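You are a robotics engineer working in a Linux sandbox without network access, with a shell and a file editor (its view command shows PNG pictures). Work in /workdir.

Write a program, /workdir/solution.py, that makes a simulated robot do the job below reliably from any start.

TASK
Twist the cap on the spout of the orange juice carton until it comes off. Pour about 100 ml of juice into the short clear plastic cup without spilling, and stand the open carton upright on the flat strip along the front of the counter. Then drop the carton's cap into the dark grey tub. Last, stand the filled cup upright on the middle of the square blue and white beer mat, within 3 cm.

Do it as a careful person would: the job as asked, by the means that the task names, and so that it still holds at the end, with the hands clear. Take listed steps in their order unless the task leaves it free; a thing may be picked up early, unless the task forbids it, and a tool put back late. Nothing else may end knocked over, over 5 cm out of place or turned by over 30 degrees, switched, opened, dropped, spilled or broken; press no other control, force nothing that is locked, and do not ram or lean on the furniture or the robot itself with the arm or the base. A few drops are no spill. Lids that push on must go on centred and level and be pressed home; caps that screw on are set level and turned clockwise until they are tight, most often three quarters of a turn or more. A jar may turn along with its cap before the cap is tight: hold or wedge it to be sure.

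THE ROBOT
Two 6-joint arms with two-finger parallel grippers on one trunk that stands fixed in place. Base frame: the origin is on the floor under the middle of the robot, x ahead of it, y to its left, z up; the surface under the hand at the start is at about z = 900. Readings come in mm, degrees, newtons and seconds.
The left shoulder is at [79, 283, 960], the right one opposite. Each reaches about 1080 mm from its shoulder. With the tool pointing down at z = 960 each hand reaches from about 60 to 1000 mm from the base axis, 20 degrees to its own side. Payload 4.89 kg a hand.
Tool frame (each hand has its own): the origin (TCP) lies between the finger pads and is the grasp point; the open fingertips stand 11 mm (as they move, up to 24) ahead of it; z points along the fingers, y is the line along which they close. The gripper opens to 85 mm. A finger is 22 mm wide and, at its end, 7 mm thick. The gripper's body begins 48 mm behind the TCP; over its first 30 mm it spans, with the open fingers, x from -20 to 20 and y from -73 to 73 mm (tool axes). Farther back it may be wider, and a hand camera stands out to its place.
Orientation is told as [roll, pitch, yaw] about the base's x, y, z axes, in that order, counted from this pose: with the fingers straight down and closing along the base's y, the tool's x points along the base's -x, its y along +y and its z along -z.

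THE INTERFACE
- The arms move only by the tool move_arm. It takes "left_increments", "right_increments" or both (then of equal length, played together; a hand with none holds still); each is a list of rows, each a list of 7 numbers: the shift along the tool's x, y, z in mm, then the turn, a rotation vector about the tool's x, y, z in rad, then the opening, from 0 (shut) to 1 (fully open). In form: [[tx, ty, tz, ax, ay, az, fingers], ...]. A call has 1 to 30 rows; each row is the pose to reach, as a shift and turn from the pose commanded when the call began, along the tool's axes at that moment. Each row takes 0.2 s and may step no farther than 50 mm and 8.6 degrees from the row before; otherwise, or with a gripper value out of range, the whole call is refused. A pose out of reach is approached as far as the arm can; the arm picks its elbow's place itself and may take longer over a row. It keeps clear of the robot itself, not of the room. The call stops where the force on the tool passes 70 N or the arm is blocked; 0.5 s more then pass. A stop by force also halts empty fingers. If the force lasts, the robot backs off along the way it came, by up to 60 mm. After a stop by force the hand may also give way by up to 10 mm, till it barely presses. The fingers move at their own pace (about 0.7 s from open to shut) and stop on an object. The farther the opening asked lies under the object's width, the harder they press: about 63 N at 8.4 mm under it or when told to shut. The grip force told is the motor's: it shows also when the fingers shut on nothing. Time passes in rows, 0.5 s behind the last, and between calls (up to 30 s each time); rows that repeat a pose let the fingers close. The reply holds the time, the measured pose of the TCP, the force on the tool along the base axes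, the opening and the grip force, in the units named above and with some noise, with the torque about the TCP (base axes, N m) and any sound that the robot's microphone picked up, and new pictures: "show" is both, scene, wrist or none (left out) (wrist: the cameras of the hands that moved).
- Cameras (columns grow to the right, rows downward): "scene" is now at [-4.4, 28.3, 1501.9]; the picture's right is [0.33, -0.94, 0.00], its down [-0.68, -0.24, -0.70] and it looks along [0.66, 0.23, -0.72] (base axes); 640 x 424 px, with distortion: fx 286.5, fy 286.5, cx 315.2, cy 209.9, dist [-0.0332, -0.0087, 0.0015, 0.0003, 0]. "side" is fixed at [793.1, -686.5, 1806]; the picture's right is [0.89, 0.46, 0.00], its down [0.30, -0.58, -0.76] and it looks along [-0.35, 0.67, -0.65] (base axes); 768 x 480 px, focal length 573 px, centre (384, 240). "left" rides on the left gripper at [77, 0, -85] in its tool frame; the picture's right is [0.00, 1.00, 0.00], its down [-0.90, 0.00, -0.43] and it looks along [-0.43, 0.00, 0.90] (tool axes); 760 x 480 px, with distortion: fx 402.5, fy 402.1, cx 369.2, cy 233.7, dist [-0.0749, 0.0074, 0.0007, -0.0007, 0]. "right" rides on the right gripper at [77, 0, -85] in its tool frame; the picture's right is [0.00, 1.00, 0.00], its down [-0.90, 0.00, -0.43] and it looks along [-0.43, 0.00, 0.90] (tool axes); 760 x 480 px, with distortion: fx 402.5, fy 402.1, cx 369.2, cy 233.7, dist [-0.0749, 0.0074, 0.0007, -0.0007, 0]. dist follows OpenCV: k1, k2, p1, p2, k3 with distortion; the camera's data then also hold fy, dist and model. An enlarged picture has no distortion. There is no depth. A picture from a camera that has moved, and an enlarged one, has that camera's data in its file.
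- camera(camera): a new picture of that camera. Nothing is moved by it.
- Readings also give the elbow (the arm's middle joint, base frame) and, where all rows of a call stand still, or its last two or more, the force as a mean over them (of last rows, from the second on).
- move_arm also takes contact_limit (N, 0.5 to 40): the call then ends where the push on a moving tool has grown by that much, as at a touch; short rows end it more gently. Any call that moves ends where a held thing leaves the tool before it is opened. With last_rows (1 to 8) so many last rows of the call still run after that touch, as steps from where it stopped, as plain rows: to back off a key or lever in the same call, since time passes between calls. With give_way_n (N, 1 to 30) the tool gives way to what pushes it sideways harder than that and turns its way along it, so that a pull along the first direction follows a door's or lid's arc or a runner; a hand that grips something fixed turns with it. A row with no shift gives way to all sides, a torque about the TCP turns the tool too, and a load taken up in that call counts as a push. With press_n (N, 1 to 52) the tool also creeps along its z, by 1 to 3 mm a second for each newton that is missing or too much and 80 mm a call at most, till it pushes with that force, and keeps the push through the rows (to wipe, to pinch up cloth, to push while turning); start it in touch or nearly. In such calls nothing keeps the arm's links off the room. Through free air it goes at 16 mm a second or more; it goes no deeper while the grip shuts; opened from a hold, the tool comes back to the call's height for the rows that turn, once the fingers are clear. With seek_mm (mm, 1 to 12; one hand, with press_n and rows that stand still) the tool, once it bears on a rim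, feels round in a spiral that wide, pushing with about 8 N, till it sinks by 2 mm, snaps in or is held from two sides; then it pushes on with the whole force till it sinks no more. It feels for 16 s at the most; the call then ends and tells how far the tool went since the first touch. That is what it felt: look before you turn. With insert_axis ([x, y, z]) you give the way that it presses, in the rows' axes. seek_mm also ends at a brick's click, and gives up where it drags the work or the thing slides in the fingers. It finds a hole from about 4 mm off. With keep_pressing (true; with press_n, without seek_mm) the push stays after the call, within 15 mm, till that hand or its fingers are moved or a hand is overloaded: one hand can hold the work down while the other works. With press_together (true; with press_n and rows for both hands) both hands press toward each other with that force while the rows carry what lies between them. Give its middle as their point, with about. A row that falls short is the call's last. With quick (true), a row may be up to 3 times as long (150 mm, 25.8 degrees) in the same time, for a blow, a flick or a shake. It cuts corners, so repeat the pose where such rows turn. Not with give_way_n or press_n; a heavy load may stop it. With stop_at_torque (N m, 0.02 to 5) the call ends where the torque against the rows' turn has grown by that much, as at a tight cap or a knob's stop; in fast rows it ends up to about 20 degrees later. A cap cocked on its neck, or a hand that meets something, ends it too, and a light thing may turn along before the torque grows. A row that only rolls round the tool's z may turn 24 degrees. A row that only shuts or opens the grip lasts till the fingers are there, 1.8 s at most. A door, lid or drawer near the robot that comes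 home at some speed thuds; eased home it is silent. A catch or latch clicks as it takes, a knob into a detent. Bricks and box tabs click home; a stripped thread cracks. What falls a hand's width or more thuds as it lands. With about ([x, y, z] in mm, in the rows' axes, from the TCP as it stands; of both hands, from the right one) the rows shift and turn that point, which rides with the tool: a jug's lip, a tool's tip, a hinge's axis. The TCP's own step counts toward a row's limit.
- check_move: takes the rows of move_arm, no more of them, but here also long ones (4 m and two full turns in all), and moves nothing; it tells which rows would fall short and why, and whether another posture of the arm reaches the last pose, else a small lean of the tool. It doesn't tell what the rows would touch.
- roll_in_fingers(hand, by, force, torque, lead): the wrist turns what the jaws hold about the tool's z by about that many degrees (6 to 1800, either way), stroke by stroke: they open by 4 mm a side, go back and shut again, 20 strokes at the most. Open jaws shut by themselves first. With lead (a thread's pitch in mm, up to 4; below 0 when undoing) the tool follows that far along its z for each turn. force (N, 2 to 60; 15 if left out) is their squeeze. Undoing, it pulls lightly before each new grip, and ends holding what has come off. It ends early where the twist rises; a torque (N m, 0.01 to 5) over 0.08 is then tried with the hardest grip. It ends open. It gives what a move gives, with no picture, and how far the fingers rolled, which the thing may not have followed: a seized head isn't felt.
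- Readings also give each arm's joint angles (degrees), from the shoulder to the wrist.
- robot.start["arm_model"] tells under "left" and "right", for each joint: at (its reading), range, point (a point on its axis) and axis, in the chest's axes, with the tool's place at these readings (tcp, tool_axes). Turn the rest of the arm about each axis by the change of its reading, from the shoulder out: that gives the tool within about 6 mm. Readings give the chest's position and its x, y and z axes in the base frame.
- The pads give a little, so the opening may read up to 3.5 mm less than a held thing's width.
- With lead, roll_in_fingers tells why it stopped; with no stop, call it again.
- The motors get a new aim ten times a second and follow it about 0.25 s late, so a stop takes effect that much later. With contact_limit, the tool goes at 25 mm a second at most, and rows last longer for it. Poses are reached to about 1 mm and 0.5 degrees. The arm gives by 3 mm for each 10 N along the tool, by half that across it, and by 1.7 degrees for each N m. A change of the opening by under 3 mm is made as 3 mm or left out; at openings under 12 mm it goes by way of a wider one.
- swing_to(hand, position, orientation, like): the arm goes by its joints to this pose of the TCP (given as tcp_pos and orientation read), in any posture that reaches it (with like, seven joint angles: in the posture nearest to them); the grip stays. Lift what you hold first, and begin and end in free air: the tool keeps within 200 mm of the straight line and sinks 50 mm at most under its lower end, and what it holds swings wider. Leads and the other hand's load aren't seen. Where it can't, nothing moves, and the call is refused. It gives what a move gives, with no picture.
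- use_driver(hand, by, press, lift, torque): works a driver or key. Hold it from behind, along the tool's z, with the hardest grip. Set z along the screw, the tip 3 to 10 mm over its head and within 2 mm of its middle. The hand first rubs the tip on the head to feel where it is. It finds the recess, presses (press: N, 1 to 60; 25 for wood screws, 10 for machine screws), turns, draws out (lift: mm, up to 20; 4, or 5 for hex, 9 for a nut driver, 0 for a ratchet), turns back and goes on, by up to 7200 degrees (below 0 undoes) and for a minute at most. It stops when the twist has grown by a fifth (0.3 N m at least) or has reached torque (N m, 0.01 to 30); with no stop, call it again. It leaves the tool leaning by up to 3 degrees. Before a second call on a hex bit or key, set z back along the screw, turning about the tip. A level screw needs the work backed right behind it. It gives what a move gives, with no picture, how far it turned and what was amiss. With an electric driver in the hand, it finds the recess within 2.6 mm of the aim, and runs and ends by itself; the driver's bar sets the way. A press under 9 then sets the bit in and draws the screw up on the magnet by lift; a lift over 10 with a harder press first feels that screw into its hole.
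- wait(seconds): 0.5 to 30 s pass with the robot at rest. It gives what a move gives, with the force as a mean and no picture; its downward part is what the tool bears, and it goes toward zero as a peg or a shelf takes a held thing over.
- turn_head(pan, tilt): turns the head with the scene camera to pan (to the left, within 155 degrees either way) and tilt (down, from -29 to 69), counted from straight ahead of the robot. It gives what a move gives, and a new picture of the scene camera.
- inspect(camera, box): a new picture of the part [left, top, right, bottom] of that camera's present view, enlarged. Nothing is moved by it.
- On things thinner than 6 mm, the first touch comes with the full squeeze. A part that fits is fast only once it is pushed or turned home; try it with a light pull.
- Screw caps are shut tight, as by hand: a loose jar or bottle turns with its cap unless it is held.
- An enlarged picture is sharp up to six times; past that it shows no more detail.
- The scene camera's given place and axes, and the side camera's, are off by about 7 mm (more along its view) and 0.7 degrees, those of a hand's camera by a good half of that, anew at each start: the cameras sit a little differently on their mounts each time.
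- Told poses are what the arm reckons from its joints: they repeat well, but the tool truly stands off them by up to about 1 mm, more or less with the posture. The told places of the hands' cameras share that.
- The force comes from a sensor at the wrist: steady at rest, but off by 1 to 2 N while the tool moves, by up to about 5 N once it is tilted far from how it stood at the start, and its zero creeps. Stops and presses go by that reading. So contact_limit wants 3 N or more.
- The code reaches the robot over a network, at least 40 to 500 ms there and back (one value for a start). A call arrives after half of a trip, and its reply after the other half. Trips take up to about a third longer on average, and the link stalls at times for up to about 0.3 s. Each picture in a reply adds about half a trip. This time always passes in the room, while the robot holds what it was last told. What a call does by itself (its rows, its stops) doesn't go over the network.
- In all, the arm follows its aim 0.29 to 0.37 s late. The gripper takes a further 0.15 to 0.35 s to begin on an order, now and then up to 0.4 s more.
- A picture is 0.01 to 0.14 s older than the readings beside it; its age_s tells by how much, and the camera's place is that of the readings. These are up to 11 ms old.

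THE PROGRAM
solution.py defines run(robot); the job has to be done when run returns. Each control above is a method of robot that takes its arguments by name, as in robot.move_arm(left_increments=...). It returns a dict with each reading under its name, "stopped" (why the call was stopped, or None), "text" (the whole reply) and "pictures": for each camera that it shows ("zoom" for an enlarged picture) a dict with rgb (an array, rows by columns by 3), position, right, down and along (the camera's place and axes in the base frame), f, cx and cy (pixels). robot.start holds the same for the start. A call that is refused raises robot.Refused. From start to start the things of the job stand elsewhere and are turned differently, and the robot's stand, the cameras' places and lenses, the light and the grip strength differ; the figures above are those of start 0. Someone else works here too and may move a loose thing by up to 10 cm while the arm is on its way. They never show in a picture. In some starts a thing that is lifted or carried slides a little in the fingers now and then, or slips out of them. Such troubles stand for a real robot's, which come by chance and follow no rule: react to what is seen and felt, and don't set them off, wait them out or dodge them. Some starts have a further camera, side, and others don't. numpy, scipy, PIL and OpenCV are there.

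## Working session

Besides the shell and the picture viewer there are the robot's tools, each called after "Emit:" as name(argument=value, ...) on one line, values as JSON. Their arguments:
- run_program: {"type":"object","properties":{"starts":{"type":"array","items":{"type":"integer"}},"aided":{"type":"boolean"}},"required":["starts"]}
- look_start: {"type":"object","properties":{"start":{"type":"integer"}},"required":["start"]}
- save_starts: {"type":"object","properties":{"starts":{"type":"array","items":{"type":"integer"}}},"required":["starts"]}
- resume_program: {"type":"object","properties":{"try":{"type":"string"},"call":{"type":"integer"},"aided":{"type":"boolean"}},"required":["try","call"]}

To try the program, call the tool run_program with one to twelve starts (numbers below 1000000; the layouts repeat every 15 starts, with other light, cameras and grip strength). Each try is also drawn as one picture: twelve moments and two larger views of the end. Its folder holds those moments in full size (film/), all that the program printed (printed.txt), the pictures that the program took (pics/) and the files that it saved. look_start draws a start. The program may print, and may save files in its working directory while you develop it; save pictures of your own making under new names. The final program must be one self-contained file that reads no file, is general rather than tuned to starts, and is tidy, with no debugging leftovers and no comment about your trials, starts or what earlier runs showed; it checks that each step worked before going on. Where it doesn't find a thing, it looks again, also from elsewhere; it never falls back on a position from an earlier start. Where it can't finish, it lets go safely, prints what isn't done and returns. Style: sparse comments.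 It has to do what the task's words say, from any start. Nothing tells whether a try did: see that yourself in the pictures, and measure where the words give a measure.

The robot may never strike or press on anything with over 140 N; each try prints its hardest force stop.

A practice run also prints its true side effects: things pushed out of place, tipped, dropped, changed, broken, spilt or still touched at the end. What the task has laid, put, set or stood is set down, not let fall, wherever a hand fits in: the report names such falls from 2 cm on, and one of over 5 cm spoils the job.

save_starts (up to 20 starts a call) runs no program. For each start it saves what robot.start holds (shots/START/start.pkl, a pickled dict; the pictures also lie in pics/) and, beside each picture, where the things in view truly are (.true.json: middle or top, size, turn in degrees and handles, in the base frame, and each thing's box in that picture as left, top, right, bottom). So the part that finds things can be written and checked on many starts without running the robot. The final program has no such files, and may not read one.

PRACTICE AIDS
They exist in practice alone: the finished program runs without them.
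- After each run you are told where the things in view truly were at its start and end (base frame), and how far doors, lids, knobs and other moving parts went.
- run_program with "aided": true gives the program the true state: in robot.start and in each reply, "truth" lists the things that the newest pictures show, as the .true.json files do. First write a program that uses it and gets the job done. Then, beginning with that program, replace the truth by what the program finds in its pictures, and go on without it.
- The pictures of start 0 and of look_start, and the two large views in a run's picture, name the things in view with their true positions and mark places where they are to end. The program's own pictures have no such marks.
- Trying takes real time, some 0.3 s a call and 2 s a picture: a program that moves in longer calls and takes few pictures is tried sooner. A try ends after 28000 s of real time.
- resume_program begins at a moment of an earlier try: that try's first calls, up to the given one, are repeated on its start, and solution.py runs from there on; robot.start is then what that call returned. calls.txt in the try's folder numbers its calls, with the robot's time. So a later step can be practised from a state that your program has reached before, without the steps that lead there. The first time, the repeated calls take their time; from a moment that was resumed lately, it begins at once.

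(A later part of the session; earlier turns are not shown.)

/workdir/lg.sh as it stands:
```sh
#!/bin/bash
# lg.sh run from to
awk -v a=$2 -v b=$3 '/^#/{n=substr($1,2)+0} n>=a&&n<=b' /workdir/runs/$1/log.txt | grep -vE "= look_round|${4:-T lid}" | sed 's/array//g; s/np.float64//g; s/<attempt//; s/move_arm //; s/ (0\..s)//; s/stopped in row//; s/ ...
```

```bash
        self.aimed = np.abs(self.seat.state - before).max() < 1.5
        if self.aimed:
            self.seat.state = before
        return slid

    def watch_cup(self):
        """The depth of the juice in the cup, which has to stand where it stood."""
        view = self.zoom(over(self.cup, 55), 60)
        found = find_cups(view, self.cup, 12, least=0.18)
        if not found or apart(found[0][0], self.cup) > 8:
            raise Trouble('the cup has been moved')
        depth = juice_depth(view, self.cup)
        self.poured = juice_ml(depth)
        return depth

    def dose(self, yaw):
        """Keep a thin stream running, by the rise of the juice, till enough is in the cup or on its way."""
        def head(flow):
            return (max(flow, 0.0) / 2.1) ** 0.6

        self.watch_cup()
        past = [(self.readings['clock'], self.poured)]
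        step = 1.2
        while self.tilt < 115:
            if self.tilt_carton(yaw, self.tilt + step) > 45:
                raise Trouble('the carton has slid in the fingers')
            wet = self.watch_cup() > -20
            clock = self.readings['clock']
            cycle = clock - past[-1][0]
            then, before = next((p for p in reversed(past) if clock - p[0] > 1.8), past[0])
            flow = max(self.poured - before, 0.0) / (clock - then)
            past.append((clock, self.poured))
            if self.poured + flow * (0.9 + cycle) >= WANTED_ML:
                return
            wanted = np.clip((WANTED_ML - self.poured) / 6, 2.0, 5.0)
            step = 0.04 * flow * cycle + 0.6 * (head(wanted) - head(flow)) if wet else 1.2
            step = float(np.clip(step, -0.5, 1.2))
        raise Trouble('no more juice comes')

    # ------------------------------------------------------------ the steps

    def survey(self):
        for arm in (self.left, self.right):
            arm.calibrate()
        self.scene()
        self.face(over((500, 50), 0))
        self.front = self.search("counter's edge", find_front)
        self.carton, self.carton_yaw = self.search('standing carton', find_carton)
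        self.look_round()
        for arm in (self.left, self.right):
            self.rest(arm, SIDE)
        self.look_round()
        if self.tub is None:
            self.tub = self.search('tub', find_tub)
        if self.mat is None:
            self.mat = self.search('beer mat', find_mat)

    def ready_carton(self):
        arm = self.right
        self.take_carton()
        if self.weight is None:
            arm.shift(CARRY * UP, speed=40)
            weight = arm.load() - self.tare
            arm.check_hold()
            self.weight = weight
        self.look_round()
        self.bench_carton()

    def fetch_cup(self):
        """Bring the cup to an even place in full view, where the right hand can pour into it."""
        arm = self.left
        self.look_round()
        self.take_cup(arm)
        routes = self.cup_routes(arm)
        places = routes.places
        span = apart(places, self.right.base)
        blind = hidden(self.head.eye, over(places, 40), self.blinds()[len(arm.balls):] + [0, 0, 0, CUP_RIM])
        cost = (np.maximum(span - 780, 0) + 10 * np.maximum(span - 900, 0) + 3 * np.maximum(600 - span, 0)
                + 4 * np.maximum(60 - self.free_round(places), 0) + 5000 * (self.free_round(places) < 38)
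                + 2 * np.maximum(190 - apart(places, self.carton), 0)
                + 3 * np.maximum(170 - apart(places, self.mat), 0) + 300 * blind)
        self.carry_cup(arm, routes.best(cost, lambda *at: self.access_cost(arm, cup_way_in(*at), self.posts(['cup']))))
        self.stand_cup(arm)
        self.rest(arm, DOWN)
        found = find_cups(self.zoom(self.cup, 90), self.cup, 35, least=0.3)
        if found:
            self.tie_scene(found[0][0], self.cup)

    def unscrew(self):
        if not self.left.held and not self.twist_cap():
            if self.cap is None:
                raise Trouble('the cap is not to be seen on the carton')
            self.pick_cap()
        self.park_cap()

    def pour(self):
        arm = self.right
        self.take_carton()
        if self.carton_slid() > 12:
            self.bench_carton()
        cup = next(self.cup_guesses(), None)
        if cup is None:
            raise Trouble('the cup is not to be seen')
        self.cup = cup
        yaw, cost = self.best_yaw(arm, cup, lambda _, a: [self.pour_pose(a, t) for t in (0, 40, 90)],
                                  self.posts(['carton', 'cup']))
        if cost > 4000:
            raise Trouble('there is no room to pour')
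        routes, beside = self.carton_routes(), self.pour_pose(yaw, 0)[0]
        way = routes.best(1000 * (apart(routes.places, beside) + abs(routes.yaws - yaw)))
        way[-1] = *beside[:2], yaw
        self.carry_carton(way)
        dry = spill_tilt(self.weight + 0.6 - JUICE_WEIGHT * self.poured)
        self.tilt, self.aimed = 0.0, False
        try:
            self.watch_cup()
            self.tilt_carton(yaw, max(dry - 15, 30))
            self.tilt_carton(yaw, max(dry, 35))
            for _ in range(3):
                if self.poured > WANTED_ML - 6:
                    break
                self.dose(yaw)
                self.tilt_carton(yaw, self.tilt - 6)
                self.call('wait', seconds=1.5)
                self.watch_cup()
        finally:
            if arm.held:
                self.tilt_carton(yaw, 0.0)
        print(f'Poured about {self.poured:.0f} ml.')

    def put_carton_back(self):
        """Stand the carton on the strip, clear of the cup's way to the mat."""
        arm = self.right
        self.take_carton()
        self.look_round()
        server, poses = self.plan_serving(self.posts(['cup', 'carton']))
        swept = server.model(poses, SIDE)[0].reshape(-1, 4)
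        swept = swept[swept[:, 2] - swept[:, 3] < COUNTER + SPOUT_TOP + 20]

        def access(places, yaws):
            spare = (apart(places[:, None], swept) - swept[:, 3]).min(1) - CARTON_RADIUS
            return self.access_cost(arm, carton_way_in(places, yaws), self.posts(['carton'])) + 4 * np.maximum(90 - spare, 0)

        routes = self.carton_routes()
        near = sum(np.maximum(220 - apart(routes.places, thing), 0) for thing in (self.mat, self.tub))
        self.carry_carton(routes.best(self.strip_cost(routes.places, STRIP_DEPTH / 2) + 2 * near, access))
        self.lower_carton()
        self.back_off(arm)
        arm.go(carton_way_in(self.carton, self.carton_yaw)[0], speed=120, show='wrist')
        self.sight_carton()
        if abs(self.depth(self.carton) - STRIP_DEPTH / 2) > STRIP_DEPTH / 2 - CARTON_RADIUS:
            raise Trouble('the carton does not stand on the strip')
        self.rest(arm)

    def bin_cap(self):
        arm = self.left
        arm.check_hold()
        self.look_round()
        if not arm.held:
            self.back_off(arm)
            if self.cap_in_tub():
                return
            self.pick_cap()
        for height in (70, 35):
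            self.travel(arm, top_pose(arm, self.tub, TUB_HEIGHT + height), show='wrist')
            tub = find_tub(arm.view(), around(self.tub, 200), arm.pose[1][:, 0])
            if tub is None:
                self.rest(arm)
                raise Trouble('the tub is not where it was')
            moved, self.tub = apart(tub, self.tub), tub
        if moved > 10:
            raise Trouble('the tub has been moved')
        if arm.shift(-38 * UP, touch=4) and arm.pose[0][2] > COUNTER + TUB_HEIGHT + 12:
            arm.shift(50 * UP)
            raise Trouble("the hand met the tub's rim")
        arm.release(40)
        arm.shift(70 * UP, speed=120)
        if not self.cap_in_tub():
            raise Trouble('the cap is not to be seen in the tub')

    def serve_cup(self):
        for arm in (self.left, self.right):
            if not arm.held:
                self.rest(arm)
        self.look_round()
        arm = next((a for a in (self.left, self.right) if a.held), None) or self.plan_serving(self.posts(['cup']))[0]
        self.take_cup(arm)
        for _ in range(3):
            self.look_round()
            if apart(self.mat, arm.pose[0]) < 8:
                break
            routes = self.cup_routes(arm)
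            way = routes.best(1e4 * np.maximum(apart(routes.places, self.mat), 15),
                              lambda *at: self.access_cost(arm, cup_way_in(*at), self.posts(['cup'])))
            way[-1, :2] = self.mat[:2]
            self.carry_cup(arm, way)
        self.stand_cup(arm)
        self.rest(arm)
        view = self.zoom(over(self.cup, 30), 120)
        mat, cups = find_mat(view, around(self.cup, 220)), find_cups(view, self.cup, 30, least=0.3)
        if mat is None or not cups:
            raise Trouble('the cup is not to be seen on the mat')
        off = apart(mat, cups[0][0])
        self.tie_scene(cups[0][0], self.cup)
        self.mat = mat + self.cup - cups[0][0]
        if off > 18:
            raise Trouble(f'the cup stands {off:.0f} mm off the middle of the mat')
        print(f'The cup stands {off:.0f} mm from the middle of the mat.')

    def let_go(self, arm):
        """Set down what a hand holds, and take the hand away."""
        arm.check_hold()
        if arm.held in ('carton', 'cup') and self.free_round(arm.pose[0][None])[0] < 40:
            routes = self.carton_routes() if arm.held == 'carton' else self.cup_routes(arm)
            way = routes.best(10 * danger(self.free_round(routes.places) - CARTON_HALF))
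            self.carry_carton(way) if arm.held == 'carton' else self.carry_cup(arm, way)
        if arm.held:
            arm.go((over(arm.pose[0], 15), arm.pose[1]), speed=15, touch=4)
            arm.held = None
        self.rest(arm)


def run(robot):
    def attempt(name, step, *arguments):
        for _ in range(6):
            try:
                step(*arguments)
                return True
            except (Trouble, robot.Refused) as trouble:
                print(f'Trying to {name}: {trouble}.')
        return False

    job = Job(robot)
    steps = [('find the things', job.survey), ('take hold of the carton', job.ready_carton),
             ('fetch the cup', job.fetch_cup), ('twist off the cap', job.unscrew), ('pour the juice', job.pour),
             ('stand the carton on the strip', job.put_carton_back), ('drop the cap into the tub', job.bin_cap),
             ('stand the cup on the mat', job.serve_cup)]
    for index, (name, step) in enumerate(steps):
        if not attempt(name, step):
            for arm in (job.left, job.right):
                attempt(f'free the {arm.hand} hand', job.let_go, arm)
            print('Not done:', '; '.join(name for name, _ in steps[index:]))
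            return
    print('Done.')
E
python3 - <<'E'
exec(open('/workdir/dev/ed.py').read())
H='/workdir/dev/hook.py'
s=open(H).read()
s=re.sub(r"_trace\(Job, 'route'.*\n", "_trace(Routes, 'best', lambda a, r: r[[*range(0, len(r) - 1, max(1, len(r) // 5)), -1]].round().astype(int).tolist())\n_trace(Routes, '__init__')\n", s)
s=s.replace("_trace(Job, 'map_ground', _map)", "_trace(Job, 'look_round', _map)")
open(H,'w').write(s)
E
sed -i 's/map_ground/= look_round/' lg.sh; ./mk.sh dev
```

```text
1593 solution.py
```

Emit:
run_program(starts=[2,3,6], aided=true)

```text
start 2: the program ran to its end; ended at 319 s after 180 calls; force stops 0; side effects: none; picture: runs/019_start2/film.png
truly, at the start (base frame, mm): juice carton middle [388.0, 111.0, 1016.0], turned 174.0 degrees; plastic cup middle [944.0, 198.0, 933.0], turned -90.0 degrees; counter front strip top [360.0, -350.0, 900.0], turned -90.0 degrees; lid middle [388.0, 111.0, 1131.0], turned 174.0 degrees; scrap tub middle [396.0, 241.0, 938.0], turned 123.0 degrees; beer mat middle [370.0, -105.0, 901.0], turned -177.0 degrees; crown cap middle [387.0, 223.0, 907.0], turned 123.0 degrees; crown cap middle [385.0, 258.0, 907.0], turned 123.0 degrees; crown cap middle [416.0, 242.0, 907.0], turned 123.0 degrees
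truly, at the end (base frame, mm): juice carton middle [360.0, -639.0, 1016.0], turned 14.0 degrees; plastic cup middle [372.0, -100.0, 940.0], turned -144.0 degrees; counter front strip top [360.0, -350.0, 900.0], turned -90.0 degrees; lid middle [394.0, 242.0, 916.0], turned 0.0 degrees; scrap tub middle [396.0, 241.0, 938.0], turned 123.0 degrees; beer mat middle [370.0, -105.0, 901.0], turned -177.0 degrees; small block middle [500.0, 410.0, 922.0], turned -76.0 degrees; sugar syrup pump middle [772.0, 750.0, 1115.0], slid to -0.0 (shut 0.0, open 13.0); crown cap middle [416.0, 242.0, 907.0], turned 123.0 degrees; sugar syrup bottle middle [790.0, 750.0, 992.0], turned -90.0 degrees
truly, parts that move: sugar syrup pump slides from 0 (shut) to 13 (open) mm: -0 at the start, -0 to -0 on the way, -0 at the end; second lane key slides from 0 (shut) to 5 (open) mm: -0 at the start, -0 to -0 on the way, -0 at the end; first lane key slides from 0 (shut) to 5 (open) mm: -0 at the start, -0 to -0 on the way, -0 at the end; third lane key slides from 0 (shut) to 5 (open) mm: -0 at the start, -0 to -0 on the way, -0 at the end; first cup carrier slides from 0 (shut) to 395 (open) mm: 0 at the start, 0 to 0 on the way, 0 at the end; second cup carrier slides from 0 (shut) to 368 (open) mm: 0 at the start, 0 to 0 on the way, 0 at the end; third cup carrier slides from 0 (shut) to 318 (open) mm: 0 at the start, 0 to 0 on the way, 0 at the end; fourth cup carrier slides from 0 (shut) to 319 (open) mm: 0 at the start, 0 to 0 on the way, 0 at the end
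[#128] Poured about 101 ml.
[#166] The cup stands 7 mm from the middle of the mat.
[#166] Done.

start 3: the program ran to its end; ended at 144 s after 81 calls; force stops 0; side effects: juice tipped; picture: runs/019_start3/film.png
truly, at the start (base frame, mm): juice carton middle [536.0, 209.0, 1016.0], turned 36.0 degrees; plastic cup middle [994.0, 298.0, 933.0], turned -90.0 degrees; counter front strip top [410.0, -250.0, 900.0], turned -90.0 degrees; lid middle [536.0, 209.0, 1131.0], turned 36.0 degrees; scrap tub middle [431.0, 561.0, 938.0], turned 120.0 degrees; beer mat middle [441.0, -160.0, 901.0], turned -56.0 degrees; crown cap middle [421.0, 543.0, 907.0], turned 120.0 degrees; crown cap middle [451.0, 561.0, 907.0], turned 120.0 degrees; crown cap middle [421.0, 578.0, 907.0], turned 120.0 degrees; small block middle [610.0, 566.0, 922.0], turned -76.0 degrees
truly, at the end (base frame, mm): juice carton middle [357.0, -91.0, 934.0], turned -142.0 degrees; plastic cup middle [546.0, 197.0, 938.0], turned -108.0 degrees; counter front strip top [410.0, -250.0, 900.0], turned -90.0 degrees; lid middle [279.0, -175.0, 934.0], turned -143.0 degrees; scrap tub middle [431.0, 561.0, 938.0], turned 120.0 degrees; beer mat middle [441.0, -160.0, 901.0], turned -56.0 degrees; crown cap middle [421.0, 578.0, 907.0], turned 120.0 degrees; small block middle [610.0, 566.0, 922.0], turned -76.0 degrees
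truly, parts that move: second lane key slides from 0 (shut) to 5 (open) mm: -0 at the start, -0 to -0 on the way, -0 at the end; first lane key slides from 0 (shut) to 5 (open) mm: -0 at the start, -0 to -0 on the way, -0 at the end; third lane key slides from 0 (shut) to 5 (open) mm: -0 at the start, -0 to -0 on the way, -0 at the end; first cup carrier slides from 0 (shut) to 395 (open) mm: 0 at the start, 0 to 0 on the way, 0 at the end; second cup carrier slides from 0 (shut) to 368 (open) mm: 0 at the start, 0 to 0 on the way, 0 at the end; fourth lane key slides from 0 (shut) to 5 (open) mm: -0 at the start, -0 to -0 on the way, -0 at the end
[#53] Trying to twist off the cap: the cap is not to be seen on the carton.
[#55] Trying to twist off the cap: the cap is not to be seen on the carton.
[#57] Trying to twist off the cap: the cap is not to be seen on the carton.
[#59] Trying to twist off the cap: the cap is not to be seen on the carton.
[#61] Trying to twist off the cap: the cap is not to be seen on the carton.
[#63] Trying to twist off the cap: the cap is not to be seen on the carton.
[#68] Not done: twist off the cap; pour the juice; stand the carton on the strip; drop the cap into the tub; stand the cup on the mat

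start 6: the program ran to its end; ended at 299 s after 152 calls; force stops 0; side effects: none; picture: runs/019_start6/film.png
truly, at the start (base frame, mm): juice carton middle [464.0, 202.0, 1016.0], turned 64.0 degrees; plastic cup middle [994.0, 248.0, 933.0], turned -90.0 degrees; counter front strip top [410.0, -300.0, 900.0], turned -90.0 degrees; lid middle [464.0, 202.0, 1131.0], turned 64.0 degrees; scrap tub middle [357.0, 428.0, 938.0], turned 88.0 degrees; beer mat middle [383.0, -82.0, 901.0], turned 168.0 degrees; small block middle [495.0, 460.0, 922.0], turned -76.0 degrees; crown cap middle [374.0, 418.0, 907.0], turned 88.0 degrees; crown cap middle [339.0, 418.0, 907.0], turned 88.0 degrees; crown cap middle [358.0, 448.0, 907.0], turned 88.0 degrees
truly, at the end (base frame, mm): juice carton middle [424.0, -300.0, 1016.0], turned -21.0 degrees; plastic cup middle [381.0, -82.0, 940.0], turned -136.0 degrees; counter front strip top [410.0, -300.0, 900.0], turned -90.0 degrees; lid middle [355.0, 428.0, 916.0], turned -78.0 degrees; scrap tub middle [357.0, 428.0, 938.0], turned 88.0 degrees; beer mat middle [383.0, -82.0, 901.0], turned 168.0 degrees; small block middle [495.0, 460.0, 922.0], turned -76.0 degrees; crown cap middle [358.0, 448.0, 907.0], turned 88.0 degrees; crown cap middle [339.0, 418.0, 907.0], turned 88.0 degrees
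truly, parts that move: sugar syrup pump slides from 0 (shut) to 13 (open) mm: -0 at the start, -0 to -0 on the way, -0 at the end; second lane key slides from 0 (shut) to 5 (open) mm: -0 at the start, -0 to -0 on the way, -0 at the end; first lane key slides from 0 (shut) to 5 (open) mm: -0 at the start, -0 to -0 on the way, -0 at the end; third lane key slides from 0 (shut) to 5 (open) mm: -0 at the start, -0 to -0 on the way, -0 at the end; first cup carrier slides from 0 (shut) to 395 (open) mm: 0 at the start, 0 to 0 on the way, -0 at the end; second cup carrier slides from 0 (shut) to 368 (open) mm: 0 at the start, 0 to 0 on the way, 0 at the end; main switch turns from 0 (shut) to 90 (open) degrees: 0 at the start, 0 to 0 on the way, 0 at the end; third cup carrier slides from 0 (shut) to 318 (open) mm: 0 at the start, 0 to 0 on the way, 0 at the end
[#102] Poured about 112 ml.
[#138] The cup stands 4 mm from the middle of the mat.
[#138] Done.
```

```bash
cd /workdir; ls; ls runs | tail -20; wc -l src/*.py; ./lg.sh 019_start3 1 60 | cut -c1-220
```

```text
__pycache__
dev
lg.sh
mk.sh
mont.py
pics
runs
shots
solution.py
src
start0
summ.py
010_start1
011_start1
012_start1
013_start1
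014_start1
015_start0
015_start2
015_start3
015_start4
015_start5
015_start6
016_start2
016_start4
016_start5
016_start6
017_start5
018_start5
019_start2
019_start3
019_start6
  126 src/a_head.py
  344 src/b_see.py
  259 src/c_arm.py
  801 src/d_job.py
 1530 total
#1 1.6 turn_head face<survey
      T juice carton [536.0, 209.0, 1016.0] 36.0 0
      T plastic cup [994.0, 298.0, 933.0] -90.0 0
      T scrap tub [431.0, 561.0, 938.0] 120.0 0
      T beer mat [441.0, -160.0, 901.0] -56.0 0
      T small block [610.0, 566.0, 922.0] -76.0 0
      = find_front (([284.,   0., 900.]), ([1., 0., 0.]))
      = find_carton (([ 531.2,  219.8, 1122.5]), (36.0))
      = find_tub [424. 574. 975.]
      = find_mat [ 440. -148.  902.]
#2 5.2 travel<rest<survey l [479.6, 450.1, 1269.9] F[-0.1, 0.2, 0.0] g85.3/0.1
#3 9.4 swing_to swing<rest<survey l [589.5, 459.9, 1249.9] F[-1.4, -3.3, 0.9] g85.3/0.0
#4 12.5 travel<rest<survey r [479.7, -450.6, 1269.2] F[0.8, 0.5, 0.3] g85.3/0.1
#5 16.8 swing_to swing<rest<survey r [590.0, -460.1, 1249.7] F[-0.9, 5.8, 4.7] g85.3/0.1
#6 16.8 camera scene<look_round<survey
      = find_tub [424. 574. 975.]
      = find_mat [ 440. -148.  902.]
      = find_carton None
#7 20.0 turn_head face<search<take_carton
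      = find_carton None
#8 20.0 inspect zoom<search<take_carton
      = find_carton (([ 529.8,  219.2, 1122.5]), (35.625))
#9 25.3 travel<take_carton<ready_carton r [457.2, 167.3, 1199.3] F[-0.3, 3.5, 5.1] g85.3/0.0
      = find_carton (([ 535.8,  212.5, 1122.5]), (36.0))
#10 27.6 take_carton<ready_carton r [471.6, 164.6, 1025.2] F[-0.1, 3.9, 6.1] g85.3/0.1
      = find_carton None
#11 32.0 take_carton<ready_carton r [535.2, 212.5, 1024.8] F[-0.2, 3.6, 6.4] g85.3/0.1
#12 33.9 fingers<close_on_carton<take_carton r [535.5, 212.2, 1025.0] F[1.07, 2.12, 7.28] g71.2/1.5
      T juice carton [536.0, 210.0, 1017.0] 37.0 1
#13 35.6 wait load<close_on_carton<take_carton r [535.5, 212.2, 1025.0] F[1.72, 1.45, 7.95] g71.2/1.4
#14 38.5 fingers<grip<close_on_carton r [535.6, 212.0, 1025.1] F[1.3, 0.91, 6.87] g66.8/39.4
      T juice carton [536.0, 212.0, 1017.0] 37.0 1
#15 38.5 camera view<close_on_carton<take_carton
#16 40.0 ready_carton r [535.4, 213.0, 1036.4] F[-0.3, 3.8, -1.8] g66.8/39.0
      T juice carton [535.0, 213.0, 1028.0] 37.0 1
#17 41.8 wait load<ready_carton r [535.5, 212.9, 1036.9] F[-0.15, 3.64, -2.29] g66.8/38.5
      T juice carton [535.0, 213.0, 1029.0] 37.0 1
#18 41.8 camera scene<look_round<ready_carton
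      = find_tub [424. 574. 975.]
      = find_mat [ 438. -148.  902.]
#19 41.8 camera view<carton_slid<carton_routes
      = update (([ 0. , -0.5,  0. ]), 0.98)
      = __init__ None
      = best [[535, 213, 36], [481, 213, 36], [460, 160, 35], [460, 100, 32], [459, 40, 33], [440, 0, 48]]
#20 47.4 carry_carton<bench_carton<ready_carton r [460.7, 137.0, 1035.9] F[-0.6, 3.8, -2.3] g66.8/40.0
      T juice carton [461.0, 137.0, 1022.0] 34.0 18
      = update (([ 0. , -0.5,  0. ]), (0.4))
#21 50.4 carry_carton<bench_carton<ready_carton r [449.8, 16.3, 1037.3] F[0.0, 3.5, -2.0] g66.8/39.2
      T juice carton [450.0, 16.0, 1023.0] 40.0 18
      = update (([ 0. , -0.5,  0. ]), (0.4))
#22 52.2 carry_carton<bench_carton<ready_carton r [440.3, 0.2, 1037.0] F[0.5, 3.9, -1.9] g66.8/38.4
      T juice carton [441.0, 0.0, 1023.0] 48.0 19
      = update (([ 0. , -0.5,  0. ]), (0.4))
#23 53.7 carry_carton<bench_carton<ready_carton r [440.5, 0.1, 1037.5] F[0.7, 3.4, -2.7] g66.8/38.3
      T juice carton [441.0, 0.0, 1023.0] 48.0 18
      = update (([ 0. , -0.5,  0. ]), (0.4))
#24 56.0 lower_carton<bench_carton<ready_carton r [440.5, 0.2, 1032.9] F[0.1, 3.8, 2.8] g66.8/38.0 STOP  6 (right hand): touch
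      T juice carton [441.0, 0.0, 1019.0] 48.0 18
#25 57.8 fingers<release<lower_carton r [440.4, -0.0, 1033.0] F[-0.27, 3.0, 6.25] g75.6/0.1
      T juice carton [438.0, -2.0, 1018.0] 48.0 19
#26 58.9 bench_carton<ready_carton r [440.3, 0.5, 1025.3] F[-0.5, 2.6, 6.9] g75.6/0.0
      T juice carton [437.0, -4.0, 1018.0] 48.0 20
#27 60.7 fingers<close_on_carton<bench_carton r [440.2, 0.3, 1025.3] F[-0.14, 2.77, 6.92] g71.6/0.8
#28 62.5 wait load<close_on_carton<bench_carton r [440.2, 0.3, 1025.2] F[-0.04, 2.78, 7.03] g71.6/0.3
#29 64.3 fingers<grip<close_on_carton r [440.3, 0.2, 1025.3] F[-0.04, 2.96, 7.09] g66.8/44.2
      T juice carton [439.0, -2.0, 1018.0] 48.0 19
#30 64.3 camera view<close_on_carton<bench_carton
#31 64.3 camera scene<look_round<fetch_cup
      = find_tub [424. 574. 975.]
      = find_mat None (1.0s)
#32 64.3 inspect zoom<cup_guesses<take_cup
      = find_cups [(([ 796.5, -124.5,  975. ]), 0.42), (([837.5,  70.5, 975. ]), 0.37), (([707.5,  61.5, 975. ]), 0.35)]
#33 64.3 inspect zoom<cup_guesses<take_cup
      = find_cups [(([981.5, 310.5, 975. ]), 0.63), (([842.5, 271.5, 975. ]), 0.31), (([752.5, 272.5, 975. ]), 0.3)]
#34 64.3 inspect zoom<cup_guesses<take_cup
      = find_cups []
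#35 64.3 inspect zoom<cup_guesses<take_cup
      = find_cups []
#36 64.3 inspect zoom<cup_guesses<take_cup
      = find_cups []
#37 64.3 inspect zoom<cup_guesses<take_cup
      = find_cups [(([978., 310., 975.]), 0.75)]
#38 64.3 inspect zoom<cup_guesses<take_cup
      = find_cups []
#39 64.3 inspect zoom<cup_guesses<take_cup
      = find_cups []
#40 74.2 travel<take_cup<fetch_cup l [878.2, 322.4, 1050.1] F[-1.5, -1.6, 0.7] g85.3/0.1
      = find_cups [(([985.5, 299.5, 975. ]), 0.65), (([930.5, 325.5, 975. ]), 0.34)]
#41 76.0 take_cup<fetch_cup l [895.8, 310.2, 965.3] F[-1.7, -1.6, 0.5] g85.3/0.1
      = fit_rim [989.2 298.4 970.3]
#42 82.5 take_cup<fetch_cup l [989.6, 298.1, 944.0] F[-1.9, -2.1, 0.7] g85.3/0.1
#43 84.6 fingers<grip<take_cup l [989.5, 298.1, 944.5] F[-2.1, -1.98, 1.63] g73.3/17.6
      T plastic cup [995.0, 297.0, 933.0] -90.0 0
      = __init__ None
      = best [[990, 298, -7], [900, 221, -13], [820, 200, -16], [740, 200, -18], [660, 200, -20], [580, 200, -23], [540, 200, -25]]
#44 87.3 carry_cup<fetch_cup l [989.7, 297.9, 961.4] F[-1.2, -2.0, -0.2] g73.3/17.6
      T plastic cup [996.0, 297.0, 950.0] -90.0 1
#45 93.8 carry_cup<fetch_cup l [539.9, 199.9, 962.6] F[-1.6, -1.2, 0.1] g73.3/18.2
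      T plastic cup [546.0, 197.0, 951.0] -108.0 1
#46 96.6 stand_cup<fetch_cup l [540.2, 200.0, 949.4] F[-1.9, -1.3, 0.8] g73.3/17.1 STOP  10 (left hand): touch
      T plastic cup [546.0, 197.0, 938.0] -108.0 0
#47 98.4 fingers<release<stand_cup l [540.2, 200.1, 949.4] F[-1.89, -1.36, 0.4] g85.3/0.2
#48 100.7 stand_cup<fetch_cup l [466.9, 233.9, 975.3] F[-1.5, -1.3, 0.1] g85.3/0.2
      = find_cups [(([541.4, 199.4, 975. ]), 0.5)]
#49 103.9 travel<rest<fetch_cup l [592.1, 458.8, 1250.3] F[-1.4, -2.9, 0.8] g85.3/0.1
#50 108.2 swing_to swing<rest<fetch_cup l [480.5, 449.9, 1270.2] F[0.3, -0.5, -0.2] g85.3/0.0
#51 108.2 inspect zoom<fetch_cup
      = find_cups [(([541.9, 209.9, 975. ]), 0.68)]
#52 112.0 travel<twist_cap<unscrew l [438.2, -0.0, 1220.1] F[0.5, 0.3, 0.4] g50.0/0.2
#53 113.5 twist_cap<unscrew l [440.3, 1.2, 1176.2] F[0.3, 0.5, 0.4] g50.0/0.1
      = find_caps [([ 412.8,  -25.7, 1131. ])]
Trying to twist off the cap: the cap is not to be seen on the carton.
#54 115.3 travel<twist_cap<unscrew l [440.1, 0.4, 1220.3] F[0.0, -0.1, -0.2] g50.0/0.1
      T juice carton [439.0, -1.0, 1018.0] 48.0 19
#55 116.8 twist_cap<unscrew l [440.4, -0.1, 1176.7] F[0.4, -0.2, 0.7] g50.0/0.1
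      T juice carton [439.0, -2.0, 1018.0] 48.0 19
      = find_caps [([ 412.9,  -25.5, 1131. ])]
Trying to twist off the cap: the cap is not to be seen on the carton.
#56 118.4 travel<twist_cap<unscrew l [440.1, -0.5, 1220.3] F[0.7, 0.7, 0.2] g50.0/0.0
      T juice carton [439.0, -1.0, 1018.0] 48.0 19
#57 119.8 twist_cap<unscrew l [440.8, 0.6, 1177.1] F[0.4, 0.2, 0.6] g50.0/0.0
      T juice carton [439.0, -2.0, 1018.0] 48.0 19
      = find_caps [([ 413. ,  -25.7, 1131. ])]
Trying to twist off the cap: the cap is not to be seen on the carton.
#58 121.5 travel<twist_cap<unscrew l [439.8, 0.7, 1220.4] F[0.3, -0.2, -0.5] g50.0/0.0
      T juice carton [439.0, -1.0, 1018.0] 48.0 19
#59 123.0 twist_cap<unscrew l [441.1, -0.5, 1176.4] F[0.0, -0.2, 0.6] g50.0/0.1
      T juice carton [439.0, -2.0, 1018.0] 48.0 19
      = find_caps [([ 412.8,  -25.7, 1131. ])]
Trying to twist off the cap: the cap is not to be seen on the carton.
#60 124.6 travel<twist_cap<unscrew l [440.3, 0.8, 1220.5] F[-0.1, 0.6, -0.4] g50.0/0.1
      T juice carton [439.0, -1.0, 1018.0] 48.0 19
```

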